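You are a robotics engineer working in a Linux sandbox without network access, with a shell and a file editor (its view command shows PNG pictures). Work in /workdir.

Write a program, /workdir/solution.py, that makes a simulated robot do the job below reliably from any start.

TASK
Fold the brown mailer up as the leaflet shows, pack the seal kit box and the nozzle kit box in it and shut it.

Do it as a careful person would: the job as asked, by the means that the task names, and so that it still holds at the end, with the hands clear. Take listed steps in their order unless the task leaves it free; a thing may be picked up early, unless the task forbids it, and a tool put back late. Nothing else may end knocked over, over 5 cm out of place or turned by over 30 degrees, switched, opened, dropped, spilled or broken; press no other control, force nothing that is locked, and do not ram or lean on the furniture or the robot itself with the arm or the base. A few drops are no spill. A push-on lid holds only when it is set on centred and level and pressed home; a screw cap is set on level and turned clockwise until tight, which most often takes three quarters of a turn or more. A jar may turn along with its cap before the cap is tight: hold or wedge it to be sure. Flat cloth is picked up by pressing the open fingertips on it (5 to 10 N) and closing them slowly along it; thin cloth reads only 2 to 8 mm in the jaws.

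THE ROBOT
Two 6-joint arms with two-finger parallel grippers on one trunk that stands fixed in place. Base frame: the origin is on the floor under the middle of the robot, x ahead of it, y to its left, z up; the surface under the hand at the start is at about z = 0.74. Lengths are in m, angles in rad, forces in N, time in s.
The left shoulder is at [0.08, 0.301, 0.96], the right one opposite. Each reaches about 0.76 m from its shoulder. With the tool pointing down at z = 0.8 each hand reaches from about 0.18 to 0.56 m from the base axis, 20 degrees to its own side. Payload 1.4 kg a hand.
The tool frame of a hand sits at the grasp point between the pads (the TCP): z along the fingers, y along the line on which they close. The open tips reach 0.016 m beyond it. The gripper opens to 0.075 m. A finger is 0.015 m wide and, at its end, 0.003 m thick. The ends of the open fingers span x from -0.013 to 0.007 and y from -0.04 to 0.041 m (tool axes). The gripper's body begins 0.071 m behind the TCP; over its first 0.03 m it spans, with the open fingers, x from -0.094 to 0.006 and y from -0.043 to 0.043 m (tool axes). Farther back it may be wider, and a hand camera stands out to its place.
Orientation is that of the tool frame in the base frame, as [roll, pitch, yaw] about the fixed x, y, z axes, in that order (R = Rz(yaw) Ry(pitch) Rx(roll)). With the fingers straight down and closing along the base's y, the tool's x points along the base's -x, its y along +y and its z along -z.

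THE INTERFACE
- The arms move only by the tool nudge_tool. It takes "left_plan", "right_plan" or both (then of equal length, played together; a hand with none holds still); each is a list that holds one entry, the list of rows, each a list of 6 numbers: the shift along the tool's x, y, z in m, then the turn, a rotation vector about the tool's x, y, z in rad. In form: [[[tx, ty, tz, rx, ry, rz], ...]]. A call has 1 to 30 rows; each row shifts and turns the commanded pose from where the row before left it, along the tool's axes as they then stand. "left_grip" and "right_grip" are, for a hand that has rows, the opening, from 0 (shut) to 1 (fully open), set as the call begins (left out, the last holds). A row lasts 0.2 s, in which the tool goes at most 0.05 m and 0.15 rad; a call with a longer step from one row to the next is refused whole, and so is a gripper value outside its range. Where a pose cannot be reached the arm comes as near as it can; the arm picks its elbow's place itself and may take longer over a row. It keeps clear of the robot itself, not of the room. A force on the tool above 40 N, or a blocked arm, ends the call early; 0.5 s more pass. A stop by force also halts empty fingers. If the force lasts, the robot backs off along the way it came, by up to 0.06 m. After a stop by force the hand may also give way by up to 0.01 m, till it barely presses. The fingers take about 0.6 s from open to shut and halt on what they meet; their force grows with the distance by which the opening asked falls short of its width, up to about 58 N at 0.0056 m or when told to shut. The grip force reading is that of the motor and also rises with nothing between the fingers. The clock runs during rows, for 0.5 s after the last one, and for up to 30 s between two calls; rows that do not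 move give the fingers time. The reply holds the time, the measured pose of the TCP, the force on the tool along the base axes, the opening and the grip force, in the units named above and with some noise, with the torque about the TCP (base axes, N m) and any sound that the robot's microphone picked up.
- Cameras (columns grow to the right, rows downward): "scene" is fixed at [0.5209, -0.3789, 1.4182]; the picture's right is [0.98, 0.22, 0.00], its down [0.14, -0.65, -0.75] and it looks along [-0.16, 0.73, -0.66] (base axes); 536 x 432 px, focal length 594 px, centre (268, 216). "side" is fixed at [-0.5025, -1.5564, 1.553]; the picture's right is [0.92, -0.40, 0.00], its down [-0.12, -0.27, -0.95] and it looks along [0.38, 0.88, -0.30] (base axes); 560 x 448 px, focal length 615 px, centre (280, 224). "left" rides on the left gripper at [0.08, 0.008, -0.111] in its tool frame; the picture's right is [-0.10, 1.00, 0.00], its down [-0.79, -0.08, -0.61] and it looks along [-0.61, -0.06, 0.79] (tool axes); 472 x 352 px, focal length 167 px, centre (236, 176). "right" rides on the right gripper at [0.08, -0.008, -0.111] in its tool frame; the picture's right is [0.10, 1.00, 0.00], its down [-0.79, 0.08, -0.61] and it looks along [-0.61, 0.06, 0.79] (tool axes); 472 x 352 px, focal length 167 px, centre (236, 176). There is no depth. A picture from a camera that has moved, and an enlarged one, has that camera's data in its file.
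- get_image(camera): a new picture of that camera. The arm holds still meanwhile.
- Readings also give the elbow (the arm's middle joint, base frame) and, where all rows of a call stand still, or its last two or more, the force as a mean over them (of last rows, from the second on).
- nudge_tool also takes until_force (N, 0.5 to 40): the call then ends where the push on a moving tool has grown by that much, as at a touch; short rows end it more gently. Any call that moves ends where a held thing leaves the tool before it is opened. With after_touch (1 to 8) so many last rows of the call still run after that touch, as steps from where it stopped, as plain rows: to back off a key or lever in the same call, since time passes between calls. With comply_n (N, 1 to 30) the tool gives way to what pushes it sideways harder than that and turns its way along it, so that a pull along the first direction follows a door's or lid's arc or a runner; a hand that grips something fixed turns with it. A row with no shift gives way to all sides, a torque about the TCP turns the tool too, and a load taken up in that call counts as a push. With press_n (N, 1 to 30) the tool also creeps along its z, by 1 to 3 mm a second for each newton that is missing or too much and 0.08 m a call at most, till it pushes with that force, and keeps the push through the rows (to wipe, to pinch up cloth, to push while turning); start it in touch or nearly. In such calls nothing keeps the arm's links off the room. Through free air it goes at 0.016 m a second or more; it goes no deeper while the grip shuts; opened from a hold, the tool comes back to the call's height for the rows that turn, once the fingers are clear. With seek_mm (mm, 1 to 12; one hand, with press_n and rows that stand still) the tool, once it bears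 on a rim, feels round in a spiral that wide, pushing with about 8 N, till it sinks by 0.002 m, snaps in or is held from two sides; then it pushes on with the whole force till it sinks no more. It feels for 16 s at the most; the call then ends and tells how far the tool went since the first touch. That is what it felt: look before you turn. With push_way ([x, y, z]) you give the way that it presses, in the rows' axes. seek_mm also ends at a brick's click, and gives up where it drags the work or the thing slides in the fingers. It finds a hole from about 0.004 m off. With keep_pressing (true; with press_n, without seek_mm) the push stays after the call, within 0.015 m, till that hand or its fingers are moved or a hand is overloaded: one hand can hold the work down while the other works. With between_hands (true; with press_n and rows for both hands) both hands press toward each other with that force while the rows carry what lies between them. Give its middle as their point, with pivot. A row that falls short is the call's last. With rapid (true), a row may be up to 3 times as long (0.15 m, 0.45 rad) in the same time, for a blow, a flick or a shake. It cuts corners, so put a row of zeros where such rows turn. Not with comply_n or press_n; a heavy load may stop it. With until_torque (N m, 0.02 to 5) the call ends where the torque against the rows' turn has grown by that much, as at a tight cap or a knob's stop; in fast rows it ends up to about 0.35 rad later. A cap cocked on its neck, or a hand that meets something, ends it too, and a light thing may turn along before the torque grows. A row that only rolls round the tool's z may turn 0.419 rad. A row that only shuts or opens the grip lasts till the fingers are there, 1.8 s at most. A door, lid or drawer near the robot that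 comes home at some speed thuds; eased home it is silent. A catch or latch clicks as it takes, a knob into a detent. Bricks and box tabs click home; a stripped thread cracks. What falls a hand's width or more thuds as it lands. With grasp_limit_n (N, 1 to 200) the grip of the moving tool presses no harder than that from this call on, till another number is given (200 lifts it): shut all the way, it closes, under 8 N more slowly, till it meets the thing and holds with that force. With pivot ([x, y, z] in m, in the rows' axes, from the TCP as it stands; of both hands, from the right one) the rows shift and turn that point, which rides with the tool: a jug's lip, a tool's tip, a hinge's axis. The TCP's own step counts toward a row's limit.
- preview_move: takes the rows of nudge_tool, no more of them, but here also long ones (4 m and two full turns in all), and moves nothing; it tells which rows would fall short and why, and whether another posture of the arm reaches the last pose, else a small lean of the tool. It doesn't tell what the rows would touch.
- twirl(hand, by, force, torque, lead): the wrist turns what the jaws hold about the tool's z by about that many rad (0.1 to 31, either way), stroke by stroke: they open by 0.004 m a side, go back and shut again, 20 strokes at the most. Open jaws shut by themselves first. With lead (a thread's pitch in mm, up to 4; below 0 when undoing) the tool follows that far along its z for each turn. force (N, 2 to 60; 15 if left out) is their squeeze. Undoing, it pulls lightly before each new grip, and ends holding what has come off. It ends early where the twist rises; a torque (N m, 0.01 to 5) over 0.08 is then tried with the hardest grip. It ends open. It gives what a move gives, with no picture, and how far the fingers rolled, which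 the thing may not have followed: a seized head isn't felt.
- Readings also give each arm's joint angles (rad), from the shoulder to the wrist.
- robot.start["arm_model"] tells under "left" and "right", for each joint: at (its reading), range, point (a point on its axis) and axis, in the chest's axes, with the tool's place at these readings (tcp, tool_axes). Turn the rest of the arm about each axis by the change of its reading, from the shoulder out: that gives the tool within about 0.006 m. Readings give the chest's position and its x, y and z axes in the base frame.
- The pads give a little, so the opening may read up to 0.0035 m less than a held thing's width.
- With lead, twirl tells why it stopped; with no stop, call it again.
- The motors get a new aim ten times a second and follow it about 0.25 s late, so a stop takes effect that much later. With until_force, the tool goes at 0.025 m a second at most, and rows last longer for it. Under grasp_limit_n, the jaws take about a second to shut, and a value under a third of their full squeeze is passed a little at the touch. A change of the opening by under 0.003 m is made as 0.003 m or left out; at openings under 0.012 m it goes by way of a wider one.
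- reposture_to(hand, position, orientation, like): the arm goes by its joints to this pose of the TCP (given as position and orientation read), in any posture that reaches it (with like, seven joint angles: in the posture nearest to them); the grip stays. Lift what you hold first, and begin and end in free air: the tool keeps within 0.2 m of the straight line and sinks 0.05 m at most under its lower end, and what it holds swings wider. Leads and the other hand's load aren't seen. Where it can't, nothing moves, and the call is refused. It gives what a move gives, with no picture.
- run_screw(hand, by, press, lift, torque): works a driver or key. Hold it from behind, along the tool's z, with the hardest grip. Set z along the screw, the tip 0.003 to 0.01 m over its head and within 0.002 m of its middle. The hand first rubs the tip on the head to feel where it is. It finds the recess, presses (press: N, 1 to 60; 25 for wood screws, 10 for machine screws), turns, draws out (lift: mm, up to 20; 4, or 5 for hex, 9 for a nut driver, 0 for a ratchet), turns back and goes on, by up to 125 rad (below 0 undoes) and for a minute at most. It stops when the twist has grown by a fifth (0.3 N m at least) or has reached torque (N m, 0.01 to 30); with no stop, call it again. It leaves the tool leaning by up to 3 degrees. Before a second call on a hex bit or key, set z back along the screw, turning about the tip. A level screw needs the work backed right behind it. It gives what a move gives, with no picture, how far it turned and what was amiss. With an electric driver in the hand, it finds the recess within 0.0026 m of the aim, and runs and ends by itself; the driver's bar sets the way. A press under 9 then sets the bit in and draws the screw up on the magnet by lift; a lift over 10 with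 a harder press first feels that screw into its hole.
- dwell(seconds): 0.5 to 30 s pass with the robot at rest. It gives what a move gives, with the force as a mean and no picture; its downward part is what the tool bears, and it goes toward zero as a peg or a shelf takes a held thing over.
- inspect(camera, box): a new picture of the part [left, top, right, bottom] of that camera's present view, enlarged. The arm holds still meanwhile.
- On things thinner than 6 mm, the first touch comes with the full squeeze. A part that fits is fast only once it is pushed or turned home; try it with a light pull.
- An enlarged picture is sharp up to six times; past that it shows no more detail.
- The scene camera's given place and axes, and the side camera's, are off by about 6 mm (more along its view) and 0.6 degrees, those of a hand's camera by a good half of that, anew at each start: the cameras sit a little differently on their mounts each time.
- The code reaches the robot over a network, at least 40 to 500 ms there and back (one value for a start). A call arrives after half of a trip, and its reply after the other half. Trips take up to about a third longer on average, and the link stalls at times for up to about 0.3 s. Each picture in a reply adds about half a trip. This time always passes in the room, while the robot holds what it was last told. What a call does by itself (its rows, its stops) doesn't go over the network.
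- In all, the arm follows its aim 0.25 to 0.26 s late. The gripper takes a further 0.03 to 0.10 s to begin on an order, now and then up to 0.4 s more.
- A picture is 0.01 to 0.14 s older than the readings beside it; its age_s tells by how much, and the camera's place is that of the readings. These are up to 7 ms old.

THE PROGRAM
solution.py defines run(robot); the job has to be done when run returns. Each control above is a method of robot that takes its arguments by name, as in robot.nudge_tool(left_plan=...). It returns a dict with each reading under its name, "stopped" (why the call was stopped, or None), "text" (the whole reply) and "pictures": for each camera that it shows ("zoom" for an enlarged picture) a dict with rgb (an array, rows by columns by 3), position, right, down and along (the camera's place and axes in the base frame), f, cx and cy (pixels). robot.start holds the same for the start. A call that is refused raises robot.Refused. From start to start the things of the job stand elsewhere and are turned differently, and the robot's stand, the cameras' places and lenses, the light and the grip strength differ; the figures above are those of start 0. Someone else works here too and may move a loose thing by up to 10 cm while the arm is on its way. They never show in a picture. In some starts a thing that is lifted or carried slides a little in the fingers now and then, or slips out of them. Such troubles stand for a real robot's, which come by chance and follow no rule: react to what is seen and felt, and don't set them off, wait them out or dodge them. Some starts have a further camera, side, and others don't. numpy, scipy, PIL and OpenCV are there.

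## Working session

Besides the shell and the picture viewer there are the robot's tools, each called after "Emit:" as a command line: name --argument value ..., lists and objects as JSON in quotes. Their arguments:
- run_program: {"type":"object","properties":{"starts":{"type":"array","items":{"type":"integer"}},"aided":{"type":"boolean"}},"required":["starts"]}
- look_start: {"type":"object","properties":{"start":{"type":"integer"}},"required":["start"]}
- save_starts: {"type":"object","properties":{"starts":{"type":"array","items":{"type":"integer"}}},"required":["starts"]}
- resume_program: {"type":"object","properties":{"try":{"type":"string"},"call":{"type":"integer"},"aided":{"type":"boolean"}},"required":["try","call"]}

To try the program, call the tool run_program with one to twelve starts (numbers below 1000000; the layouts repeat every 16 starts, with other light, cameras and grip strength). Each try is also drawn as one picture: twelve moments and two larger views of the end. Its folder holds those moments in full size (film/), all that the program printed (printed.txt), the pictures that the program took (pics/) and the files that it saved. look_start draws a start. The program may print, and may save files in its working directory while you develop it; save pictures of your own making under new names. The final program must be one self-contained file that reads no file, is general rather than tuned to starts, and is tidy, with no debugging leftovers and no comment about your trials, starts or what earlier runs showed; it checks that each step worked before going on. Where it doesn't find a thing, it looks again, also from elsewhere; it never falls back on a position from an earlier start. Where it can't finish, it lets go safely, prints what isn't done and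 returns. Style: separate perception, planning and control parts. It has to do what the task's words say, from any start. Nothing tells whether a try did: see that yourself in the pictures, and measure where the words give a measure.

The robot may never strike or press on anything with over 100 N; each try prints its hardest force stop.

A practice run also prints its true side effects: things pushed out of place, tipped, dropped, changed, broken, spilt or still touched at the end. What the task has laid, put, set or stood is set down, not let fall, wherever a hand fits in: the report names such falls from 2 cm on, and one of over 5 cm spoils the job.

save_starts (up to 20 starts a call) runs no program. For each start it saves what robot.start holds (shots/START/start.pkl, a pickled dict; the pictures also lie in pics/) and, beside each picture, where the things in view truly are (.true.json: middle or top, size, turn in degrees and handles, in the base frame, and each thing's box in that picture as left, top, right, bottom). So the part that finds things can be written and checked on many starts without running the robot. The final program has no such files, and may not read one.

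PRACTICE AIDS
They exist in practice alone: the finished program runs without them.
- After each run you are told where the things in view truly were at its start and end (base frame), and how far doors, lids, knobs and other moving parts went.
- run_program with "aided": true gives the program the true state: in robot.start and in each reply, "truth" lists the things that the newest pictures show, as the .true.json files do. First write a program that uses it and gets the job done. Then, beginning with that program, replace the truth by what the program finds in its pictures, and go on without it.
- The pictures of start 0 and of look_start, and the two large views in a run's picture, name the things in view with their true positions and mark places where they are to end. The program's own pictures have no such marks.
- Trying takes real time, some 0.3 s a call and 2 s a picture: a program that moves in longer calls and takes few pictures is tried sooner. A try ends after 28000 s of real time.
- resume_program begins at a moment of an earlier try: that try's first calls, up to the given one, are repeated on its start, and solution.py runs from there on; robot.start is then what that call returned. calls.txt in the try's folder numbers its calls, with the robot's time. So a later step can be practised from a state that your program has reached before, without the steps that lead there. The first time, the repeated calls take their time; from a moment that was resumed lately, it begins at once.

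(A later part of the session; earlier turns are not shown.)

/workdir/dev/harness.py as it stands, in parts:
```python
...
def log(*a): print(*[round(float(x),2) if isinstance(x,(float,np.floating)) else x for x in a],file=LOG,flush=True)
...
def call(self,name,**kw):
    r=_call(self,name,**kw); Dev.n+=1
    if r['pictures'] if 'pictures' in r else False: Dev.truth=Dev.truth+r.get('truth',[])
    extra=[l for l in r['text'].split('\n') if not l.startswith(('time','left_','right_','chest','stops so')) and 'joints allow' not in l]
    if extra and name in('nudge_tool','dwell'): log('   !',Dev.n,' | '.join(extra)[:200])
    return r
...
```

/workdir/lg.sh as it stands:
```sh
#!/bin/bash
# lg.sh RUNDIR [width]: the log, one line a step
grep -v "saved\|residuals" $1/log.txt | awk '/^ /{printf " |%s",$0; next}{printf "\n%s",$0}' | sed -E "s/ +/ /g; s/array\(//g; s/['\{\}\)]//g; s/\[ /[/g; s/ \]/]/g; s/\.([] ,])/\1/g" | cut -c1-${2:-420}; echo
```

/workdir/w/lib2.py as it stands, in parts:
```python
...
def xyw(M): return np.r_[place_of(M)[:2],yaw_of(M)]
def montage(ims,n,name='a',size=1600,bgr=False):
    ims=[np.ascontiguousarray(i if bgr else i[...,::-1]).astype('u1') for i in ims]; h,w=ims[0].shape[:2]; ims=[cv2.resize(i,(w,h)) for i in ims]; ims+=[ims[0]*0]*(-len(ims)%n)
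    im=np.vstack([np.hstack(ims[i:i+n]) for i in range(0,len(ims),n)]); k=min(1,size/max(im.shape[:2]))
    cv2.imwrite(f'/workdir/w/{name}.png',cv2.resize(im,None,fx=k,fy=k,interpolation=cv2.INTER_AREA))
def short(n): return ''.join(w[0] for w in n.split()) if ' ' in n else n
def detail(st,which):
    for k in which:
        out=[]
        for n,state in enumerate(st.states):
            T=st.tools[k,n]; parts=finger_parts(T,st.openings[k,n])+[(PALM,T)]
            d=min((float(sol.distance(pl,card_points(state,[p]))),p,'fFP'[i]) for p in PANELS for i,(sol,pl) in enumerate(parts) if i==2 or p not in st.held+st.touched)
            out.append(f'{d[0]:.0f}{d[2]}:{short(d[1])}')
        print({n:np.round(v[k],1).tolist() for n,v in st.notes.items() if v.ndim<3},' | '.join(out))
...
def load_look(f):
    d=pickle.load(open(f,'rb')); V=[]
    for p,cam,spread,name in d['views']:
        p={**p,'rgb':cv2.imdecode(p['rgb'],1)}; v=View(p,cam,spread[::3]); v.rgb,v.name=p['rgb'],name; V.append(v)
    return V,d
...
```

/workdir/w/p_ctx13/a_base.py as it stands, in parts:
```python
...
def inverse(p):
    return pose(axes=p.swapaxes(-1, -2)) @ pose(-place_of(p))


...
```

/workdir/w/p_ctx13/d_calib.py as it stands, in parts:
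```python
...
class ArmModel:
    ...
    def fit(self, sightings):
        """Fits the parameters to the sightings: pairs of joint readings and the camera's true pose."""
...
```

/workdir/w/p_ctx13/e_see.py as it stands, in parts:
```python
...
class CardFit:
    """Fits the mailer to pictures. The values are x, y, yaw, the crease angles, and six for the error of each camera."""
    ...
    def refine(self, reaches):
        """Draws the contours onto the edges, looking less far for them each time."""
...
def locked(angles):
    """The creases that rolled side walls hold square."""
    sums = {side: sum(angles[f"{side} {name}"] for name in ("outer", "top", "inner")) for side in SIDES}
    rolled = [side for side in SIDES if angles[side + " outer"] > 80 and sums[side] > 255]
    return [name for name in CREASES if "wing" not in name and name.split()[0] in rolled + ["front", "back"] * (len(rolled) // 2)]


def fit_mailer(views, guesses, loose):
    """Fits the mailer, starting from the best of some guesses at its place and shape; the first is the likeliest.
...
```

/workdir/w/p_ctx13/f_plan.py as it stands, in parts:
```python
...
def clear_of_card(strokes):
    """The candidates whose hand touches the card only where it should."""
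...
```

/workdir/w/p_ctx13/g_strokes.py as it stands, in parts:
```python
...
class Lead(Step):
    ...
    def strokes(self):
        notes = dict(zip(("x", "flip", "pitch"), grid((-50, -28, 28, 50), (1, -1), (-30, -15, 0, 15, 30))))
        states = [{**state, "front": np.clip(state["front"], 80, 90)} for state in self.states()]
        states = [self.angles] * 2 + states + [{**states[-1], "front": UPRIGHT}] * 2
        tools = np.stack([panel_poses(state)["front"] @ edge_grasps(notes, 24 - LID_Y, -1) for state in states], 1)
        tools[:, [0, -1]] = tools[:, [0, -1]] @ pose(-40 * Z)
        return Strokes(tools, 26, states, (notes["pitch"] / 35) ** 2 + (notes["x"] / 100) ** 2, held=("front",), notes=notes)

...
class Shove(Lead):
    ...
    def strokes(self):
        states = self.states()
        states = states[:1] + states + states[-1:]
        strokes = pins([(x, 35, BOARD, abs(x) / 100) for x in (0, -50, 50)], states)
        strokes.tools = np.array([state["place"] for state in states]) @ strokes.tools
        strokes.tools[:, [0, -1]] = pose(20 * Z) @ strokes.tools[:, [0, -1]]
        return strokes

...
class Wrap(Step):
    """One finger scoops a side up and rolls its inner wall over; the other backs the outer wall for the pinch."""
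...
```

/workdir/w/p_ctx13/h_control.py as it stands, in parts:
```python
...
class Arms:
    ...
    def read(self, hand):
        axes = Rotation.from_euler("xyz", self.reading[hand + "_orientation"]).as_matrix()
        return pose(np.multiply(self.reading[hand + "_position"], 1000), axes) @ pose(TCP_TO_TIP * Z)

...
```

```bash
cd /workdir
sed -i "s/'stops so'/'stops so','head pan'/" dev/harness.py
for s in 38 43; do echo "=== $s"; ./lg.sh runs/080_start$s 900 | grep -v '^$' | grep -A3 "rolling in the left"; done; echo; for s in 39 47 34; do echo "=== $s"; ./lg.sh runs/080_start$s 520 | grep -v '^$' | tail -3; done
```

```text
=== 38
STEP rolling in the left side wall left 7.4 y=12.0 flip=-1.0 pitch=-40.0 | [427] 55 lead [0.3 -7.9] L err[6.2 -0 9.4] w75.0 R err[4.7 -5.6 -4.1] w2.5 | [431] 120 lead [-13.3 -22.6] L err[1.2 19.4 24.6] w49.3 R err[5.1 -5.7 -4.1] w2.5 | [434] 160 lead [-19 -24.7] L err[2.8 20.2 25] w29.5 R err[5.4 -5.8 -4.1] w2.5 | ! 436 stopped in row 2 (left hand: the held thing left the tool; the commanded pose is now the measured one | [439] pinched L err[3.5 19.5 29.1] w9.0 R err[6.2 -3.5 -4.1] w2.5 | ! 451 heard: click | [451] clicks 1 L err[11.9 2.5 11.1] w11.2 | ! 456 heard: thud | look23 [459] t=963 ag=0.02/13 dM=[-57.2 -55.9 2.5] front=90 back=85 tuck=-2 lfe=90 lbe=90 lo=89 lt=90 li=87 ERR [-409.7 326.1 113] | look24 [467] t=974 ag=0.62/49 dM=[-11.4 -49.4 0.2] back=120 lid=13 tuck=2 lw=-3 lo=102 li=90 ERR [-239.7 222.8 56.7] | look25 [472] t=983 ag=0.21/74 dM=[-39.8 -33 -1.2] front=136 back=97 l
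ABORT the mailer is not in sight
took 1018.61
=== 43
STEP creasing the back wall right 1.2 spot=[60 104] follow=0.2 | [233] held L err[-2.1 -5.6 -6] w0.0 R err[10.8 -1.8 -4.1] w0.0 | look13 [243] t=517 ag=0.85/759 dM=[0.9 -2.9 -1] back=86 lbe=-8 rbe=-11 ERR [0.6 1.3 0] | look14 [246] t=523 ag=0.85/762 dM=[-0.1 -0 -0] ERR [0.4 1.3 0] | places 1357 58 tried 8 rough 9.6 best 14.3 rolling in the left side wall
MOVE [364.8 -71.7 -123.5] [460 -80 -90]
STEP moving the mailer right 0.1 x=-28.0 flip=1.0 pitch=0.0 | check 0.73 364 [0.2 -0.5 -0] | [254] part R err[7.7 -4.9 -4.5] w2.7 | [255] part R err[9.2 -2.7 -4.6] w2.7 | look15 [265] t=616 ag=0.85/831 dM=[1.2 -9.6 -0.8] back=84 ERR [-0.1 0.3 0.2] | look16 [268] t=619 ag=0.84/826 dM=[0 0 0] ERR [-0.1 0.3 0.2] 
STEP folding the left back ear left 1.5 spot=[-122 63] follow=0.2 | check 0.76 471 [0.1 -0 0.1] | [278] held L err[1.7 6.5 7.1] w0.0 R err[5.6 -7.2 -3.2] w0.0 | look17 [288] t=670 ag=0.93/894 dM=[-0.4 -0.9 0.8] back=72 lbe=93 ERR [0 0.2 0.3] 
--
STEP rolling in the left side wall left 2.0 y=-6.0 flip=-1.0 pitch=-25.0 | check 0.83 423 [-0.2 -0.2 0.1] | [415] 55 lead [-1 -6.5] L err[3.8 2.4 7.6] w74.9 R err[4.9 -6.6 -5.2] w2.7 | [419] 120 lead [-8.3 -15.4] L err[1 11.9 16.2] w50.9 R err[5.2 -6.6 -5.2] w2.7 | [422] 160 lead [-10.8 -13.1] L err[2.1 11.2 12.6] w28.9 R err[5.4 -6.7 -5.2] w2.7 | [426] pinched L err[1.9 7.6 6.1] w8.7 R err[5.4 -6.9 -5.2] w2.7 | [438] clicks 0 L err[14.6 0 9] w13.7 | look24 [445] t=995 ag=0.01/4 dM=[-28.4 53.8 -7.5] lfe=90 lbe=90 lo=110 lt=90 li=90 ERR [321.7 -65.2 -40.7] front+6 back+6 lo+22 lt+31 li-10 | look25 [453] t=1013 ag=0.03/7 dM=[-3.6 -52.8 2.3] back=86 lfe=93 lbe=92 lo=4 lt=0 li=-2 ERR [-333.8 -184.9 161.4] front+4 lo-84 lt-59 li-102 | look26 [461] t=1031 ag=0.00/1 dM=[-13.7 -48 -3.8] front=-13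 back=90 lid=-8 lfe=-16 lbe=-19 lw=-9 lo=0 li=-8 rfe=66 rbe=9 rw=70 ro=57 ri=6 ERR [-366.2 -86.2 153.
ABORT the left arm has no place to wait
took 1056.55

=== 39
TROUBLE an arm could not follow its way | [139] trouble L err[0 0 0] w0.0 R err[0 0 0] w29.9 dM=[-1.2 -8 1.5] back=81 lid=5 tuck=1 lbe=-1 rt=1 | ! 141 left hand out of reach, approached as far as the arm can: row 2 (row 2: the arm would meet the robots body; short by 0.01 m and 0.0 rad | ! 143 left hand out of reach, approached as far as the arm can: row 1 (row 1: the arm would meet the robots body; short by 0.048 m and 0.0 rad
ABORT an arm could not follow its way
took 325.81
=== 47
TROUBLE an arm could not follow its way | [240] trouble L err[0 0 0] w0.0 R err[0 0 0] w0.0 dM=[0.5 0.2 -0] lt=1 | ! 241 left hand out of reach, approached as far as the arm can: row 1 (row 1: the arm would meet the other arm; short by 0.05 m and 0.14 rad
ABORT an arm could not follow its way
took 551.07
=== 34
TROUBLE a move ended early: stopped in row 21 (right hand: the arm was blocked (hand on something outside; the commanded pose is now the measured one | [181] trouble R err[0 0 0] w42.3 dM=[-0.7 -0.9 -0.4] | look10 [187] t=360 ag=0.99/886 dM=[-0.7 -3.1 -0.9] ERR [-0.2 0.5 -0.4] 
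ABORT raising the tuck flap did not work
took 360.21
```

```bash
cd /workdir && ls runs/080_start38/film runs/080_start38/pics | tail -32 | tr '\n' ' '; sed -n 449,458p runs/080_start38/calls.txt | cut -c1-200; python3 - <<'E'
exec(open('/workdir/w/lib2.py').read())
import glob
ims=[]
for s,l in ((38,23),(43,24)):
    d=pickle.load(open(f'runs/080_start{s}/look{l}.pkl','rb'))
    for v in d['views'][:2]:
        im=cv2.imdecode(v[0]['rgb'],1)[...,::-1]; ims.append(cv2.resize(im,(480,384)))
cv2.imwrite('w/a.png',np.vstack([np.hstack(ims[:2]),np.hstack(ims[2:])]))
E
```

```text
516_right.json 516_right.png 519_zoom.json 519_zoom.png 520_zoom.json 520_zoom.png 521_zoom.json 521_zoom.png 524_zoom.json 524_zoom.png 525_zoom.json 525_zoom.png 526_zoom.json 526_zoom.png 527_scene.json 527_scene.png 528_left.json 528_left.png 529_right.json 529_right.png 532_zoom.json 532_zoom.png 533_zoom.json 533_zoom.png 534_zoom.json 534_zoom.png 535_scene.json 535_scene.png 536_left.json 536_left.png 537_right.json 537_right.png 449 1024.8 s nudge_tool
450 1026.5 s nudge_tool
451 1028.5 s nudge_tool
452 1030.2 s nudge_tool
453 1033.2 s nudge_tool
454 1035.5 s nudge_tool
455 1036.8 s nudge_tool
456 1042.1 s nudge_tool
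457 1042.3 s inspect
458 1042.6 s inspect
```

View /workdir/w/a.png

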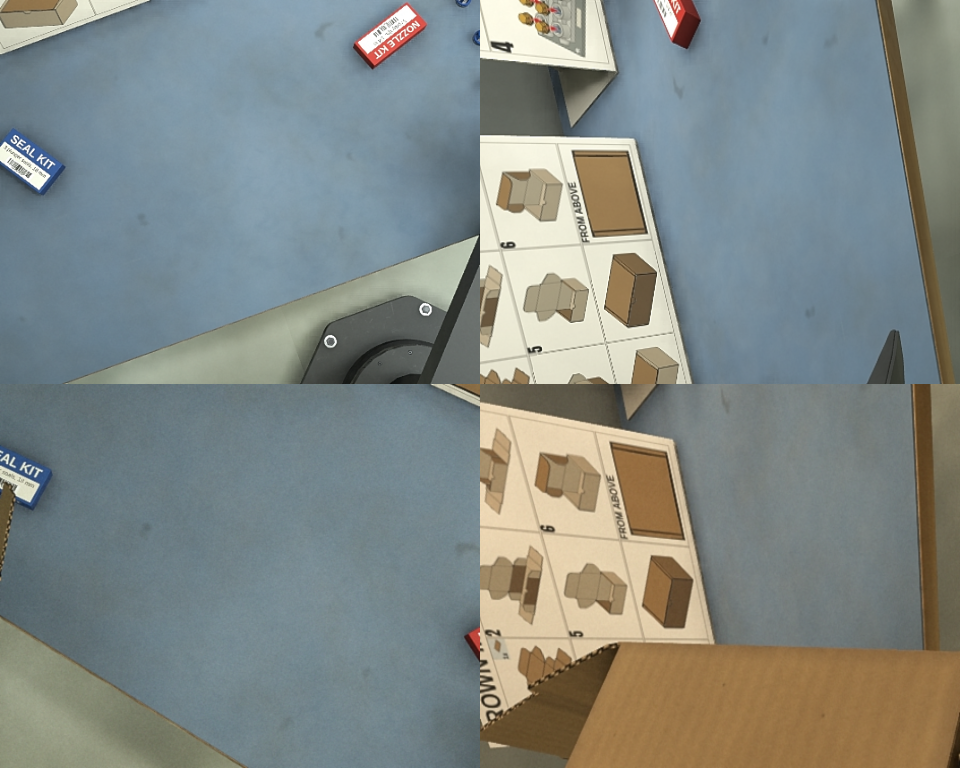

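```bash
cd /workdir && for s in 32 33 35 36 38 40 41 43 46; do echo -n "$s: "; grep " part " runs/080_start$s/log.txt | head -8 | sed -E 's/.*part ([LR]) err\[ *([^]]*)\].*/\1(\2)/; s/ +/ /g' | tr '\n' ' '; echo; done; for s in 32 35 36 38 40 41 43 46; do ./lg.sh runs/080_start$s 1200 | grep "STEP rolling" | sed -E 's/STEP rolling in the (.)[a-z]* side wall (.)[a-z]* /\1\2 /' | python3 -c "
import sys,re
for l in sys.stdin:
    h='L' if l[1]=='l' else 'R'; p=l.split('|')
    print($s,p[0],*[re.search(h+r' err(\[[^]]*\] w[0-9.]+)',x)[1] for x in p if re.search('160 lead|pinched|clicks',x)],*re.findall(r'clicks \d',l),*['c%d'%(int(a[0])-int(a[1])) for a in zip(re.findall(r'(\d+)\] clicks',l),re.findall(r'(\d+)\] pinched',l))])
"; done; sed -n 60,122p p/b_arm.py | grep -n "def give" -A16
```

```text
32: L(2.4 6.1 0.5) L(0.6 4.2 0.7) L(1.8 0.2 -0.9) L(2.6 0.3 -1. ) L(-0.9 0.1 -2.6) L(-1.4 -1.9 -0.2) L(0. -0.4 -0.1) L(0.2 -0.6 -0.9) 
33: L(-2.7 3.8 0.8) L(-2.7 3.8 0.8) R(-0.5 4.6 0.2) R(0.1 1.5 0.6) L(0.6 2.8 2. ) L(0.8 1.6 0.5) R(0.9 1.4 -1.9) R(0.4 2.2 0.2) 
35: L(-1.8 3. -0.2) L(-1.3 2.5 -0.5) R(0.1 -1.1 3.2) R(0.6 -0.9 3.5) L(-0. 1.4 1.8) L(-0.5 0.2 0.8) R(-0.2 1.2 1.5) R(-0.6 0. 2.7) 
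36: L(-1.8 2.3 0.1) L(-6.3 6.1 0. ) L(-0.6 0.6 0. ) L(-0.7 -0.6 -0.1) L(-0.5 1.3 -2.5) L(1. 1.3 -2.3) L(1.5 4.4 -3. ) L(2.9 5. -3. ) 
38: R(6.7 2.7 -5.3) R(6.5 1.1 -5.2) R(7.2 -2.8 -3.4) R(5.4 0.6 -3.7) R(2.7 -2.6 0.2) R(2.8 -3.1 -3.1) R(1.6 -3.6 -1.9) R(5.5 -4.9 -4.7) 
40: L(-2.3 10.7 1.2) L(-1.9 8.2 1.4) R(1.4 -1.2 1.3) R(1.4 -2.4 1.6) L(-0.1 0.4 0.2) L(-1.3 1.1 1. ) R(0.4 1.1 1.5) R(-0.2 1.1 0.5) 
41: L(3.2 4. 0.2) L(0.7 5.3 0.3) R(5.2 -0.8 -5. ) R(1.7 2.7 -5. ) L(-1. -0.2 0.1) L(-2.3 -0.1 1.5) R(3.9 -1.3 0.3) R(5.6 -2.3 -1.3) 
43: R(5.3 -0.3 -3.8) R(1.4 2.9 -3.9) R(7.7 -4.9 -4.5) R(9.2 -2.7 -4.6) L(0.2 1.4 1.2) L(-0. -0. 2.2) R(2. -2.8 -4.8) R(5.8 -5. -5.9) 
46: R(0.3 -1.5 -0.3) R(0.1 -1. 0.2) L(-0.7 0.1 0.8) L(3.4 11.2 16.1) L(-0.2 1.2 2.1) L(-0.6 0.5 2.6) R(0.8 2.4 -0.7) R(-0.1 0.6 1.1) 
32 ll 3.0 y=-3.0 flip=-1.0 pitch=-30.0  [-0.3 12.3 6.2] w28.1 [-0.4 11.1 4.9] w8.7 [-0.4 10.7 4.9] w8.7 clicks 1 c5
35 ll 3.5 y=-12.0 flip=-1.0 pitch=-25.0 
35 rr 2.8 y=-12.0 flip=1.0 pitch=-25.0 
36 ll 2.1 y=-21.0 flip=-1.0 pitch=-20.0  [0.8 12 2.9] w29.3 [-1.5 7 1.9] w8.9 [0.3 -1.1 -0.3] w9.1 clicks 1 c7
36 rr 4.4 y=0.0 flip=1.0 pitch=-30.0  [0.7 11.7 14.6] w28.3 [0.2 13.2 18.8] w8.6 [-0.6 1.1 -1.6] w9.8 clicks 1 c9
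38 ll 7.4 y=12.0 flip=-1.0 pitch=-40.0  [2.8 20.2 25] w29.5 [3.5 19.5 29.1] w9.0 [11.9 2.5 11.1] w11.2 clicks 1 c12
40 ll 3.3 y=-12.0 flip=-1.0 pitch=-25.0  [0.4 14.9 12.9] w28.3 [0.8 14 10.5] w8.6 [9.5 2.9 9.8] w12.5 clicks 1 c11
40 rr 3.4 y=-9.0 flip=1.0 pitch=-25.0  [-0.3 9 8.7] w27.6 [-0.2 -0.1 1.1] w8.8 [-7.4 0.8 2.6] w12.5 clicks 1 c10
40 rr 3.3 y=-3.0 flip=1.0 pitch=-30.0  [0.4 -0.8 1.4] w29.1 [0.5 -1.1 -0.7] w8.8 [-9.8 0.9 1.7] w18.5 clicks 0 c12
40 rr 3.3 y=-3.0 flip=1.0 pitch=-30.0  [-0.2 -1.2 0.8] w29.1 [-0.8 -0.1 1.5] w8.6 [-9.8 0.7 1.3] w18.2 clicks 0 c12
40 rr 3.8 y=-3.0 flip=1.0 pitch=-30.0  [0 -0.8 2.3] w29.9 [-0.6 -1.2 1.1] w8.6 [-9.8 0.1 1.2] w18.5 clicks 0 c12
40 rr 4.0 y=-12.0 flip=1.0 pitch=-25.0  [0.5 -2.4 1.4] w29.1 [0 -1.9 -0.6] w8.8 [-11.7 1.9 6.5] w16.4 clicks 0 c12
41 ll 2.7 y=-18.0 flip=-1.0 pitch=-20.0  [0.4 5 10.8] w27.7 [1 3.2 3.2] w8.7 [1 3.1 3.2] w8.7 clicks 1 c5
41 rr 3.1 y=-9.0 flip=1.0 pitch=-25.0  [-0.4 9.1 6.2] w29.3 [-1 0.9 2.1] w8.7 [-1.2 0.8 2] w8.7 clicks 1 c5
43 ll 2.0 y=-6.0 flip=-1.0 pitch=-25.0  [2.1 11.2 12.6] w28.9 [1.9 7.6 6.1] w8.7 [14.6 0 9] w13.7 clicks 0 c12
46 ll 2.9 y=-12.0 flip=-1.0 pitch=-25.0  [1.1 10.7 9.1] w29.7 [0.9 6.1 4.6] w8.7 [16.1 0.2 10] w12.6 clicks 0 c12
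46 rr 3.8 y=-12.0 flip=1.0 pitch=-25.0  [-2.1 8.2 7.2] w28.8 [-1.3 6.6 4.6] w8.7 [-7.3 -1.9 1.1] w12.9 clicks 1 c10
3:def give(hand, q, force, at, moment):
4-    """How far the soft joints yield when this point of the hand exerts this force, and the hand this moment."""
5-    axes, points, tool = joint_axes(hand, q)
6-    return (np.cross(axes, apply(tool, at) - points) @ force + axes @ moment) / JOINT_STIFFNESS
7-
8-
9-def gravity_torque(hand, q):
10-    """The joints' load in N m."""
11-    axes, o, tool = joint_axes(hand, q)
12-    masses = [(1.2, (o[1] + o[2]) / 2, 2), (1.0, (o[2] + o[3]) / 2, 3), (.45, (o[3] + o[4]) / 2, 4),
13-              (.4, o[4], 5), (.7, apply(tool, (-40, 0, -106)), 6)]
14-    torque = np.zeros(6)
15-    for mass, centre, carried_by in masses:
16-        lever = (centre - o[:carried_by]) / 1000
17-        torque[:carried_by] += 9.81 * mass * (lever[:, 0] * axes[:carried_by, 1] - lever[:, 1] * axes[:carried_by, 0])
18-    return torque
19-
```

```bash
cd /workdir && cat w/lib2.py | head -40 | cut -c1-220; ls runs/080_start3[23]/*.st | tail -40 | tr '\n' ' ' | sed 's/runs.080_start//g'; grep places runs/080_start3[236]/log.txt | cut -c13-150 | tail -14
```

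```text
import glob,pickle,sys,json,time
exec(compile(''.join(open(f).read() for f in sorted(glob.glob('/workdir/p/[a-z]_*.py'))),'p_all','exec'))
sys.path.insert(0,'/workdir/w'); import truth
np.set_printoptions(precision=2,suppress=True,linewidth=200,legacy='1.25')
def log(*a): print(*a)
def start(k): return pickle.load(open(f'/workdir/shots/{k}/start.pkl','rb'))
def true_pose(k,n='brown mailer'):
    t=truth.things(k%16).get(n) or truth.things(k%16+16)[n]; return on_table(t['centre'][0]*1000,t['centre'][1]*1000,t['yaw'])
def xyw(M): return np.r_[place_of(M)[:2],yaw_of(M)]
def montage(ims,n,name='a',size=1600,bgr=False):
    ims=[np.ascontiguousarray(i if bgr else i[...,::-1]).astype('u1') for i in ims]; h,w=ims[0].shape[:2]; ims=[cv2.resize(i,(w,h)) for i in ims]; ims+=[ims[0]*0]*(-len(ims)%n)
    im=np.vstack([np.hstack(ims[i:i+n]) for i in range(0,len(ims),n)]); k=min(1,size/max(im.shape[:2]))
    cv2.imwrite(f'/workdir/w/{name}.png',cv2.resize(im,None,fx=k,fy=k,interpolation=cv2.INTER_AREA))
def short(n): return ''.join(w[0] for w in n.split()) if ' ' in n else n
def detail(st,which):
    for k in which:
        out=[]
        for n,state in enumerate(st.states):
            T=st.tools[k,n]; parts=finger_parts(T,st.openings[k,n])+[(PALM,T)]
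            d=min((float(sol.distance(pl,card_points(state,[p]))),p,'fFP'[i]) for p in PANELS for i,(sol,pl) in enumerate(parts) if i==2 or p not in st.held+st.touched)
            out.append(f'{d[0]:.0f}{d[2]}:{short(d[1])}')
        print({n:np.round(v[k],1).tolist() for n,v in st.notes.items() if v.ndim<3},' | '.join(out))
def all_steps(K): return [Roll('front',63.1,(-60,-40,40,60),52),Roll('tuck',57,(-35,0,35),50),Hoist(),Crease('front'),Crease('back')]+[Ear(n+' ear') for n in('left back','right back','right front','left front')]+[Rock('l
def load_state(f):
    d=pickle.load(open(f,'rb')); K=kit_boxes()
    for k,(p,_) in zip(K,d['kits']): k.place=p
    return Scene(d['mailer'],d['angles'],Ground(*d['ground']),[k for k,(_,o) in zip(K,d['kits']) if o]),K,d
def draw_scene(sc,extra=(),z=4):
    g=sc.ground; im=np.stack([np.clip(g.heights*1.5+60*(g.heights>0),0,255),g.table*90,g.table*120],-1).astype('u1'); im=cv2.resize(im,None,fx=z,fy=z,interpolation=0)
    for P,c in [(sc.points(),(255,200,100))]+list(extra):
        u=((P[:,:2]-(-200,-900))*z/10).astype(int); u=u[(u>=0).all(1)&(u<im.shape[:2]).all(1)]; im[u[:,0],u[:,1]]=c
    return im[::-1,::-1]
def load_pic(f):
    p=json.load(open(f[:-3]+'json')); p['rgb']=cv2.imread(f)[...,::-1]; v=View(p,picture_pose(p)); v.rgb=p['rgb']; return v
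def load_look(f):
    d=pickle.load(open(f,'rb')); V=[]
    for p,cam,spread,name in d['views']:
        p={**p,'rgb':cv2.imdecode(p['rgb'],1)}; v=View(p,cam,spread[::3]); v.rgb,v.name=p['rgb'],name; V.append(v)
    return V,d
def overlay(fit):
32/00.st 32/01.st 32/02.st 32/03.st 32/04.st 32/05.st 32/06.st 32/07.st 32/08.st 32/09.st 32/10.st 32/11.st 32/12.st 32/13.st 32/14.st 33/00.st 33/01.st 33/02.st 33/03.st 33/04.st 33/05.st 33/06.st 33/07.st 33/08.st 33/09.st 33/10.st 33/11.st 33/12.st rt33/log.txt:   places 24 24 tried 1 rough 0.14 best 0.14 raising the front flap
rt33/log.txt:   places 896 551 tried 3 rough 3.63 best 5.5 raising the back wall
rt33/log.txt:   places 2062 0 tried 59 rough nan best inf folding the right back ear
rt33/log.txt:   places 2062 267 tried 10 rough 5.62 best 8.43 folding the right front ear
rt33/log.txt:   places 3368 0 tried 59 rough nan best inf rolling in the left side wall
rt33/log.txt:   places 3368 0 tried 59 rough nan best inf rolling in the left side wall
rt33/log.txt:   places 3368 0 tried 59 rough nan best inf rolling in the left side wall
rt36/log.txt:   places 32 32 tried 1 rough 0.33 best 0.42 raising the front flap
rt36/log.txt:   places 567 274 tried 7 rough 7.5 best 9.34 creasing the front wall
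rt36/log.txt:   places 1577 35 tried 6 rough 10.37 best 20.38 standing the back wall upright
rt36/log.txt:   places 1432 26 tried 26 rough 8.27 best inf rolling in the right side wall
rt36/log.txt:   places 1432 573 tried 8 rough 3.85 best 5.59 folding the left front ear
rt36/log.txt:   places 2277 43 tried 9 rough 6.21 best 11.75 rolling in the right side wall
rt36/log.txt:   places 5587 5364 tried 59 rough 2.94 best inf packing the seal kit box
```

```bash
cd /workdir && cat > w/t_a.py <<'E'
exec(open('/workdir/w/lib2.py').read())
def last_fit(s):
    f=sorted(glob.glob(f'runs/080_start{s}/look*.pkl'))[-1]; V,d=load_look(f); fit=fit_mailer(V,d['guesses'],d['loose']); return fit.angles|dict.fromkeys(locked(fit.angles),90.)
for s,side in ((32,'right'),(33,'left')):
    a=last_fit(s); print(s,{short(k):round(v) for k,v in a.items()})
    w=Wrap(side,angles=a); st=w.strokes(); print(len(st),len(clear_of_card(st)))
    n=st.notes; sg=1 if side=='right' else -1
    detail(st,np.flatnonzero((n['flip']==sg)&(n['y']==-12)&np.isin(n['pitch'],(-25,-15))))
E
python3 w/t_a.py; sed -n 1,92p p/c_mailer.py | grep -n "def card_points" -A14
```

```text
32 {'front': 91, 'back': 90, 'lid': 4, 'tuck': 0, 'lfe': 90, 'lbe': 90, 'lw': 1, 'lo': 90, 'lt': 90, 'li': 90, 'rfe': 94, 'rbe': 89, 'rw': -2, 'ro': 21, 'rt': 1, 'ri': 2}
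442 0
{'y': -12.0, 'flip': 1.0, 'pitch': -25.0} 48F:back | 48F:back | 48F:back | 48F:back | 45F:rw | 35F:rw | 20f:rw | 4f:rw | 3f:lid | 4f:lid | 4f:lid | 4f:lid | 2f:front
{'y': -12.0, 'flip': 1.0, 'pitch': -15.0} 48F:back | 48F:back | 48F:back | 48F:back | 35F:rw | 23F:rw | 7f:rw | -7f:rw | -10P:rw | -8F:rw | -8P:lid | -8P:lid | -8P:lid
33 {'front': 89, 'back': 87, 'lid': 11, 'tuck': 0, 'lfe': 96, 'lbe': 91, 'lw': 1, 'lo': 22, 'lt': 1, 'li': 3, 'rfe': 87, 'rbe': 94, 'rw': 1, 'ro': 20, 'rt': 0, 'ri': 3}
442 0
{'y': -12.0, 'flip': -1.0, 'pitch': -25.0} 48F:back | 48F:back | 48F:back | 48F:back | 41F:lw | 32F:lw | 19F:lw | 3F:lw | 0F:lw | 3F:lid | 4f:lw | 4f:lw | 4f:lw
{'y': -12.0, 'flip': -1.0, 'pitch': -15.0} 48F:back | 48F:back | 48F:back | 48F:back | 33F:lw | 19f:lw | 6F:lw | -6P:lw | -12P:lw | -10P:lw | -10P:lw | -10P:lw | -10P:lw
88:def card_points(angles, names=PANELS):
89-    poses = panel_poses(angles)
90-    return np.vstack([np.zeros((0, 3))] + [apply(poses[name], PANELS[name].points) for name in names])
91-
92-
```

```bash
cd /workdir && cat > w/rolls.py <<'E'
import sys,re,glob
for f in sorted(glob.glob(f'/workdir/runs/{sys.argv[1]}_start*/log.txt')):
    t=open(f).read(); out=[]
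    for b in re.split(r'\n(?=STEP)',t):
        m=re.match(r'STEP raising the (front|tuck) flap (.)\w+ ([\d.]+) spot=(\S+) flip=(\S+) pitch=(\S+) lean=(\S+)',b)
        if not m: continue
        s=f'{m[1][0]}{m[2].upper()} s{float(m[4]):.0f} p{float(m[5])*float(m[6]):.0f} l{float(m[7]):.0f}:'
        s+=''.join(f' {a}({float(w0):.0f}>{float(w):.0f})' for a,w0,w in re.findall(r'rest (\d+) w0 (\S+) w (\S+)',b))
        T=re.search(r'TROUBLE (.*)',b); s+='' if not T else ' 40N r'+re.search(r'row (\d+)',T[1])[1] if '40 N' in T[1] else ' BLK' if 'blocked' in T[1] else ' X'
        L=re.search(r'look\d+ .*?'+m[1]+r'=(-?\d+)',b.split('ERR')[0]); s+=f' ={L[1]}' if L else ''
        out.append(s)
    print(f.split('start')[1][:-8],' | '.join(out))
E
python3 w/rolls.py 080
```

```text
32 fL s-60 p0 l51: 0(68>46) X =11 | fL s-60 p0 l51: 11(64>58) 31(60>49) =81 | tL s-35 p-0 l51: 1(70>42) X =8 | tL s-35 p-0 l51: 8(70>52) 32(55>46) 49(35>9) =77
33 fR s40 p-0 l51: 0(69>49) X =9 | fR s40 p-0 l51: 9(68>58) 30(41>2) 40N r10 =70 | tR s35 p0 l51: 0(62>53) 16(61>52) 37(48>2) =85
34 fL s-40 p-15 l51: 0(68>59) 14(64>58) 32(42>3) =82 | tR s35 p30 l51: 0(68>43) X =2 | tR s35 p30 l51: BLK =5 | tR s35 p30 l51: BLK | tR s35 p30 l51: BLK | tR s35 p30 l51: BLK | tR s35 p25 l51: BLK
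35 fR s40 p-0 l51: 0(69>48) X | fR s40 p-0 l51: 0(69>48) X | fR s40 p-0 l51: 1(67>48) X =10 | fR s40 p-0 l51: 10(60>58) 30(40>2) 43(42>2) =80 | tR s35 p0 l51: 0(71>42) X =5 | tR s35 p0 l51: 5(71>43) X | tR s35 p0 l51: 5(71>41) X =11 | tR s35 p0 l51: 11(71>52) 34(57>46) 51(36>2) =83
36 fL s-40 p-15 l51: 0(65>59) 14(67>59) 32(62>50) =83 | tL s-35 p-0 l51: 0(66>42) X =5 | tL s-35 p-0 l51: 5(66>51) 19(57>51) 39(55>43) 57(15>7) =81
38 fR s40 p-30 l39: 40N r3 | fR s40 p-30 l39: 0(71>48) X | fR s40 p-30 l39: 0(72>47) X | fR s40 p-30 l39: 40N r4 | fR s40 p-30 l39: 0(65>62) 14(61>59) 25(59>56) 32(47>8) =73 | tR s35 p10 l51: 0(67>59) 16(64>49) 37(53>3) =85
39 fR s40 p-0 l51: 0(69>66) 14(71>58) 32(61>48) =77 | tR s0 p0 l51: 0(71>41) X =8 | tR s0 p0 l51: 8(67>52) 32(60>45) 49(46>3) =83
40 fR s40 p-10 l51: 0(68>48) X =10 | fR s40 p-10 l51: 10(64>58) 30(46>3) 43(48>3) =85 | tR s35 p10 l51: 0(69>43) X =11 | tR s35 p10 l51: 11(70>52) 34(53>2) =85
41 fR s40 p-25 l45: 0(65>58) 14(66>57) 40N r5 =30 | fR s40 p-25 l45: 30(49>3) 40(48>2) =81 | tR s35 p10 l51: 0(68>58) 16(64>50) 37(49>3) =86
43 fR s40 p-30 l51: 0(66>49) X | fR s40 p-30 l51: 40N r5 | fR s40 p-30 l51: 1(64>60) 15(61>57) 33(44>8) =80 | tR s35 p20 l51: 0(66>41) X =7 | tR s35 p15 l51: 7(69>52) 20(64>51) 39(51>2) =85
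46 fR s40 p15 l51: 0(68>62) 14(68>58) 33(60>19) =82 | tR s-35 p0 l51: 0(71>43) X =10 | tR s-35 p0 l51: 10(70>51) 33(54>46) 50(37>3) =82
47 fR s40 p-35 l45: 0(66>47) X =2 | fR s40 p-30 l45: 2(64>60) 16(70>58) 30(67>54) 39(50>3) =81 | tR s35 p5 l51: 0(71>43) X =9 | tR s35 p5 l51: 9(70>52) 32(57>46) 49(45>14) =76
```

```bash
cd /workdir && grep -A8 "STEP raising the back" runs/080_start39/log.txt | cut -c1-230; grep -m1 -B3 -A8 "STEP creasing the front" runs/080_start47/log.txt | cut -c1-230; grep -h "out of reach" runs/080_*/log.txt | sed -E 's/.*! [0-9]+ //; s/row [0-9]+//g; s/short by.*//' | sort | uniq -c; sed -n 76,122p p/b_arm.py
```

```text
STEP raising the back wall right 5.7 x=-30.0 flip=1.0 pitch=-30.0 lean=12.0
   ! 126 left hand out of reach, approached as far as the arm can: row 5 (row 5: the arm would meet the robot's body; short by 0.011 m and 0.035 rad)
   [133] farthest L err[ 1.6 -8.1 -3.8] w0.0 R err[  1.6 -10.2   7.8] w2.1 
   ! 138 left hand out of reach, approached as far as the arm can: row 1 (row 1: the arm would meet the robot's body; short by 0.048 m and 0.157 rad)
TROUBLE an arm could not follow its way
   [139] trouble L err[0. 0. 0.] w0.0 R err[0. 0. 0.] w29.9 dM=[-1.2 -8.   1.5] back=81 lid=5 tuck=1 lbe=-1 rt=1
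   ! 141 left hand out of reach, approached as far as the arm can: row 2 (row 2: the arm would meet the robot's body; short by 0.01 m and 0.0 rad)
   ! 143 left hand out of reach, approached as far as the arm can: row 1 (row 1: the arm would meet the robot's body; short by 0.048 m and 0.0 rad)
ABORT an arm could not follow its way
   [171] farthest L err[-2.  -2.  -5.2] w0.0 R err[-1.8 -4.5  3. ] w2.0 
   look8 [184] t=383 ag=0.90/844 dM=[ 0.7 -1.  -0.5] back=81 lid=8 tuck=0 lfe=-0 rbe=-2 ERR [-0.9 -0.5 -0.5] 
   saved 03 call 184
STEP creasing the front wall right 0.6 spot=[  60. -104.] follow=0.0
   ! 192 right hand out of reach, approached as far as the arm can: row 2 (row 2: the arm would meet the other arm; short by 0.012 m and 0.035 rad)
   ! 193 right hand out of reach, approached as far as the arm can: row 1 (row 1: the arm would meet the other arm; short by 0.048 m and 0.157 rad)
TROUBLE an arm could not follow its way
   [194] trouble L err[0. 0. 0.] w0.0 R err[0. 0. 0.] w0.0 dM=[0.8 0.3 0. ] 
   look9 [202] t=431 ag=0.89/839 dM=[-0.1 -0.   0. ]  ERR [-1.  -0.5 -0.4] 
STEP creasing the front wall right 0.4 spot=[  60. -104.] follow=0.0
   ! 208 right hand out of reach, approached as far as the arm can: row 26 (row 26: the arm would meet the other arm; short by 0.009 m and 0.035 rad)
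   ! 209 right hand out of reach, approached as far as the arm can: row 1 (row 1: the arm would meet the other arm; short by 0.048 m and 0.157 rad)
      1 left hand out of reach, approached as far as the arm can:  (: the arm would meet the other arm; 
      4 left hand out of reach, approached as far as the arm can:  (: the arm would meet the robot's body; 
      9 right hand out of reach, approached as far as the arm can:  (: the arm would meet the other arm; 
        torque[:carried_by] += 9.81 * mass * (lever[:, 0] * axes[:carried_by, 1] - lever[:, 1] * axes[:carried_by, 0])
    return torque


def finger_pieces():
    """A finger, its pad in the plane y = 0 and its back toward +y."""
    def slab(outline):
        thickness = np.interp([-z for _, z in outline], [0, 31, 82], [TIP_THICKNESS, 7.5, 21])
        return np.array([(x, y, z) for (x, z), t in zip(outline, thickness) for y in (0, t)])
    return [slab([(6.3, 0), (-6, 0), (-31, -31), (6.3, -31)]),
            slab([(6.3, -31), (-31, -31), (-63, -63), (-63, -87), (6.3, -87)]),
            slab([(-63, -63), (-94, -73), (-94, -87), (-63, -87)])]


FINGER = Solid(finger_pieces(), 20, 1, 48)
PALM = Solid([block((-94, -43, -117), (6, 43, -87)), rod((-44, 0, -116), (-44, 0, -211), 29), block((-94, -10, -146), (-73, 10, -116)),
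              block((72, -21, -150), (102, 21, -120)), block((-15, -12, -146), (80, 12, -130))], 25, 2.5, 60)
WRIST = Solid([rod((8, 0, 0), (70, 0, 0), 29), block((20, -30, 0), (50, 30, 74)), rod((0, -35, 74), (0, 35, 74), 32)], 25, 4, 76)
FORE = Solid([rod((0, -40, 0), (0, 40, 0), 40), rod((30, 0, 58), (245, 0, 60), 30)], 25, 4, 76)
TRUNK_FRONT, TRUNK_TOP = 152.0, 853.0


def finger_parts(tool, opening):
    """Solids with their places."""
    shift = pose(np.multiply.outer(opening / 2, Y))
    return [(FINGER, tool @ shift), (FINGER, tool @ np.diag([1., -1, 1, 1]) @ shift)]


def arm_parts(hand, q, opening):
    """Two fingers, the palm, the wrist and the forearm."""
    _, fore, wrist, tool = links(hand, q)
    return finger_parts(tool, opening) + [(PALM, tool), (WRIST, wrist), (FORE, fore)]


def parts_points(parts):
    return np.concatenate([apply(places, solid.points) for solid, places in parts], -2)


def arm_points(parts):
    """Points on the hand, and points on the wrist and forearm."""
    return parts_points(parts[:3]).reshape(-1, 3), parts_points(parts[3:]).reshape(-1, 3)


def parts_distance(parts, points):
    return np.min([solid.distance(places, points) for solid, places in parts], 0)
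```

```bash
cd /workdir && sed -n 1,205p p/f_plan.py
```

```text
# ======================================================================================
# Planning: what is where, and clear ways for the arms
# ======================================================================================

class Ground:
    """A map of the table's plane: where the table is, and how high whatever stands round the work place may be."""
    CELL = 10
    CELLS = map_cells(CELL)

    def __init__(self, heights, table):
        self.heights, self.table = heights, table
        self.tops = np.full(heights.shape, -1000.0)
        for cells, drop in ((1, 0), (2, 15), (3, 40)):
            spread = cv2.dilate(heights, cv2.getStructuringElement(cv2.MORPH_ELLIPSE, (2 * cells + 1,) * 2))
            self.tops = np.maximum(self.tops, np.where(spread > 0, TABLE_Z + spread - drop, -1000))

    @classmethod
    def within(cls, points, margin=0.0):
        """The cells within the hull of these points."""
        sides = ConvexHull(points[:, :2]).equations
        return (cls.CELLS @ sides[:, :2].T + sides[:, 2] <= margin).all(-1)

    @classmethod
    def around(cls, seen, bare, ceilings):
        """Only the bare table and the gap between it and the robot are free. The broader a thing, the higher it may be."""
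        regions, _ = ndimage.label(bare)
        bare = regions == np.bincount(regions[bare]).argmax()
        table = cls.within(cls.CELLS[bare & seen], -cls.CELL)
        gap = cls.within(np.vstack([cls.CELLS[bare], block((-200, -560), (TRUNK_FRONT + 60, 560))])) & ~table
        gap &= ndimage.binary_propagation(cls.CELLS[..., 0] < TRUNK_FRONT, mask=gap & ~bare) | bare
        depth = ndimage.distance_transform_edt(~(bare | gap)) * cls.CELL
        return cls(np.where(depth > 0, np.clip(3.5 * (depth - cls.CELL), 30, ceilings), 0), table | bare & seen)

    @lru_cache(8)
    def with_blocks(self, blocks):
        """The map with these things on it, each given by its corners."""
        heights = self.heights
        for corners in map(np.array, blocks):
            heights = np.maximum(heights, self.within(corners) * (corners[:, 2].max() - TABLE_Z))
        return Ground(heights, self.table)

    @cached_property
    def room(self):
        """How far each cell is from the nearest thing."""
        return (ndimage.distance_transform_edt(self.heights == 0) - ndimage.distance_transform_edt(self.heights > 0) - .5) * self.CELL

    @cached_property
    def support(self):
        """How far each cell is within the table's edge."""
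        return (ndimage.distance_transform_edt(self.table) - ndimage.distance_transform_edt(~self.table)) * self.CELL

    def at(self, values, points):
        cells = np.rint((points[..., :2] - self.CELLS[0, 0]) / self.CELL).astype(int)
        return values.ravel()[np.ravel_multi_index((cells[..., 0], cells[..., 1]), values.shape, "clip")]

    def clearance(self, points):
        return (points[..., 2] - self.at(self.tops, points)).min(-1)


def blocks(*things):
    """Things, each given by points on it, as a key for the map that has them on it."""
    return tuple(tuple(map(tuple, points[ConvexHull(points).vertices].round())) for points in things)


@dataclass
class Scene:
    """The mailer's pose and crease angles, the kit boxes that are not yet in it, and the bare surroundings."""
    mailer: np.ndarray
    angles: dict
    bare: Ground
    kits: list = field(default_factory=list)

    @property
    def ground(self):
        return self.bare.with_blocks(blocks(*(kit.outline for kit in self.kits)))

    def points(self):
        return apply(self.mailer, card_points(self.angles))

    def without(self, kit):
        return replace(self, kits=[other for other in self.kits if other is not kit])


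def above_trunk(points):
    return np.maximum(points[..., 0] - TRUNK_FRONT, points[..., 2] - TRUNK_TOP).min(-1) - 20


def room_clearance(parts, ground):
    """Room left between an arm and the table, the things on it and the robot's own trunk, columns and mast."""
    fingers, palm, wrist, forearm = parts_points(parts[:2]), *(parts_points([part]) for part in parts[2:])
    every, hand = np.concatenate([fingers, palm, wrist, forearm], -2), np.concatenate([fingers, palm], -2)
    return np.min([above_trunk(every),
                   np.hypot(hand[..., 0] - SHOULDER["left"][0], np.abs(hand[..., 1]) - SHOULDER["left"][1]).min(-1) - 95,
                   np.hypot(every[..., 0], every[..., 1]).min(-1) - 70,
                   every[..., fingers.shape[-2]:, 2].min(-1) - TABLE_Z - 4, ground.clearance(every)], 0)


def arm_gap(parts, other):
    """Room left between an arm and the points of the other one, beyond what the robot insists on."""
    hand, arm = other
    return np.min([parts_distance(parts[:2], hand) - 12, parts_distance(parts[2:3], hand) - 22, parts_distance(parts[3:], hand) - 32,
                   parts_distance(parts[:3], arm) - 32, parts_distance(parts[3:], arm) - 50], 0)


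class Router:
    """Finds ways through free air for one arm while everything else stands still."""
    ROOM = 12

    def __init__(self, hand, opening, scene, other_arm, load=None):
        self.hand, self.opening, self.ground, self.other_arm = hand, opening, scene.ground, other_arm
        self.card, self.load = scene.points(), load
        self.random = np.random.default_rng(0)

    def clearance(self, q, stride=3):
        parts = arm_parts(self.hand, q, self.opening)
        room = [parts_distance(parts, self.card[::stride]) - BOARD / 2, room_clearance(parts, self.ground) + 8,
                arm_gap(parts, self.other_arm) + 8, place_of(parts[2][1])[..., 2] - TABLE_Z,
                np.where(joint_margin(q) > .05, np.inf, -100)]
        if self.load:
            solid, grip = self.load
            places = parts[2][1] @ grip
            points = apply(places, solid.points)
            room += [solid.distance(places, self.card[::stride]), self.ground.clearance(points),
                     points[..., 2].min(-1) - TABLE_Z]
        return np.min(room, 0)

    def way_out(self, q, bends=2):
        """Corner points of the way from a tight place into free air that keeps the most room, in few straight pieces."""
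        tool, steps = forward(self.hand, q), np.arange(0, 160, 6.0)
        here = self.clearance(q[None], 1)[0]
        if here > self.ROOM + 3:
            return [q]
        ways = vec(*[(0, 0, -1)] + [way for way in itertools.product((0, 1, -1), (0, 1, -1), (-3, -1.2, -.3)) if any(way[:2])])
        ways = np.vstack([unit(ways) @ tool[:3, :3].T, Z])
        paths = solve(self.hand, pose(ways[:, None] * steps[:, None]) @ tool)
        room = np.array([self.clearance(path, 1) for path in paths])
        least = np.minimum.accumulate(np.c_[room[:, 1], room[:, 1:]], 1)
        score = np.minimum(least - here, 2) - .004 * steps - .1 * np.linalg.norm(ways - ways[0], axis=1)[:, None]
        usable = least > min(here - 1.5, 3)
        done = usable & (room > self.ROOM + 3)
        if done.any():
            return [q, paths.reshape(-1, 6)[np.where(done, score, -np.inf).argmax()]]
        usable[:, :2] = False
        if not bends or not usable.any():
            raise Trouble(f"the {self.hand} hand has no clear way in or out")
        return [q] + self.way_out(paths.reshape(-1, 6)[np.where(usable, score + room + .05 * steps, -np.inf).argmax()], bends - 1)

    @staticmethod
    def line(a, b):
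        return np.linspace(a, b, int(np.abs((b - a) * (5, 5, 4, 3, 2.5, 1.2)).sum() * 6) + 2)

    def free(self, a, b):
        return self.clearance(self.line(a, b)).min() > self.ROOM

    def connect(self, start, goal):
        """Corner points of a way between two postures, found by growing a tree from each."""
        if self.free(start, goal):
            return [start, goal]
        trees = [[(start, None)], [(goal, None)]]
        for attempt in range(1200):
            aim = start + self.random.random() * (goal - start) + self.random.normal(0, .25 + attempt / 1500, 6)
            ends = []
            for tree in trees[::1 if attempt % 2 else -1]:
                near = min(tree, key=lambda node: np.abs(node[0] - aim).sum())
                line = self.line(near[0], aim)
                reached = np.argmin(np.r_[self.clearance(line)[1:] > self.ROOM, False])
                if not reached:
                    break
                tree.append((line[reached], near))
                ends.append(line[reached])
                aim = ends[0]
            if len(ends) == 2 and np.allclose(*ends):
                return self.shorten(self.branch(trees[0][-1])[::-1] + self.branch(trees[1][-1])[1:])
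        raise Trouble(f"the {self.hand} arm has no clear way")

    @staticmethod
    def branch(node):
        return [node[0]] + (Router.branch(node[1]) if node[1] else [])

    def shorten(self, corners):
        for _ in range(3):
            points = [p for a, b in zip(corners, corners[1:]) for p in np.linspace(a, b, 3, endpoint=False)] + corners[-1:]
            corners, at = points[:1], 0
            while at < len(points) - 1:
                at = next((k for k in range(len(points) - 1, at + 1, -1) if self.free(points[at], points[k])), at + 1)
                corners.append(points[at])
        return corners

    def route(self, start, goal):
        """Hand poses for the way through free air, and for the way in to the goal."""
        leave, arrive = self.way_out(start), self.way_out(goal)[::-1]
        corners = self.connect(leave[-1], arrive[0])
        through = leave + [q for a, b in zip(corners, corners[1:]) for q in self.line(a, b)[1:]]
        return forward(self.hand, np.array(through)), forward(self.hand, np.array(arrive))


# ======================================================================================
# Planning: choosing among ways to make a stroke
# ======================================================================================

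@dataclass
class Strokes:
    """Candidates for one stroke of a hand, in the mailer's frame. Axis 0 counts candidates, axis 1 stations.

    `states` are the crease angles at each station. The fingertips may touch the panels in `touched`,
```

```bash
cd /workdir && grep -n -m1 -B4 -A3 "was blocked" runs/080_start34/log.txt | cut -c1-200; grep -B3 -A2 "was blocked" runs/080_start40/log.txt | cut -c1-200 | head -8; grep -E "check|STEP pack" runs/080_start35/log.txt | tail -9 | cut -c1-100; ls runs/080_start34/s0*.png runs/080_start35/s0*.png | wc -l; python3 - <<'E'
exec(open('/workdir/w/lib2.py').read())
ims=[cv2.imread(sorted(glob.glob('runs/080_start34/s0*.png'))[1])]
fs=[f for f in sorted(glob.glob('runs/080_start35/look*.pkl')) if pickle.load(open(f,'rb')).get('loose')==[] and 'step' not in pickle.load(open(f,'rb'))]
V,d=load_look(fs[-1]); fit=CardFit(V,*d['guesses'][0],(20,5)).refine((8,5,4,3)); print(fit.agreement,fit.count,xyw(inverse(d['guesses'][0][0])@fit.mailer))
ims+=[v.rgb[...,::-1] for v in V]
montage(ims,3,bgr=True,size=1300)
E
```

```text
31-TROUBLE the tuck flap did not come up
32-   [106] trouble R err[ 1.2 -1.  -1.7] w75.0 dM=[0.4 0.5 0.2] tuck=2
33-   look5 [112] t=242 ag=0.98/897 dM=[0.3 1.  0. ] tuck=2 ERR [ 0.3  0.9 -0.3] 
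34-STEP raising the tuck flap right 1.5 spot=35.0 flip=1.0 pitch=30.0 lean=51.0
35:   ! 119 stopped in row 21 (right hand): the arm was blocked (hand on something outside); the commanded pose is now the measured one
36-TROUBLE a move ended early: stopped in row 21 (right hand): the arm was blocked (hand on something outside); the commanded pose is now the measured one
37-   [120] trouble R err[0. 0. 0.] w43.5 dM=[-0.4  0.2  0.2] tuck=5
38-   look6 [127] t=265 ag=0.99/898 dM=[-0.4 -2.6 -0.1] tuck=5 ERR [ 0.   0.5 -0.4] 
STEP drawing the seal kit box nearer left 3.4 at=[-2.7 -2.3  0. ]
    fit_kit seal kit box [739.5  31.5  70.5] [56.8]
    fit_kit seal kit box [739.5  31.5  70.5] []
   ! 731 stopped in row 9 (left hand): the arm was blocked; the commanded pose is now the measured one
TROUBLE a move ended early: stopped in row 9 (left hand): the arm was blocked; the commanded pose is now the measured one
   [732] trouble L err[0. 0. 0.] w0.0 R err[0. 0. 0.] w0.0 dM=[-0.2 -0.6 -0.1] 
   look38 [739] t=1472 ag=0.82/739 dM=[-0.2  0.1 -0.1]  ERR [-0.5  0.2  0. ] 
STEP packing the nozzle kit box right 1.9
STEP packing the nozzle kit box right 1.9
   check 0.49 162 [ 2.6 -1.2 -0.4]
STEP packing the nozzle kit box right 1.9
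   check 0.47 160 [ 2.5 -0.  -0.3]
STEP packing the nozzle kit box right 1.9
   check 0.47 160 [ 2.3 -2.3 -0.5]
STEP packing the nozzle kit box right 1.9
   check 0.47 161 [ 2.2 -0.3 -0.4]
40
0.47076023391812866 161 [ 2.23 -0.25 -0.4 ]
```

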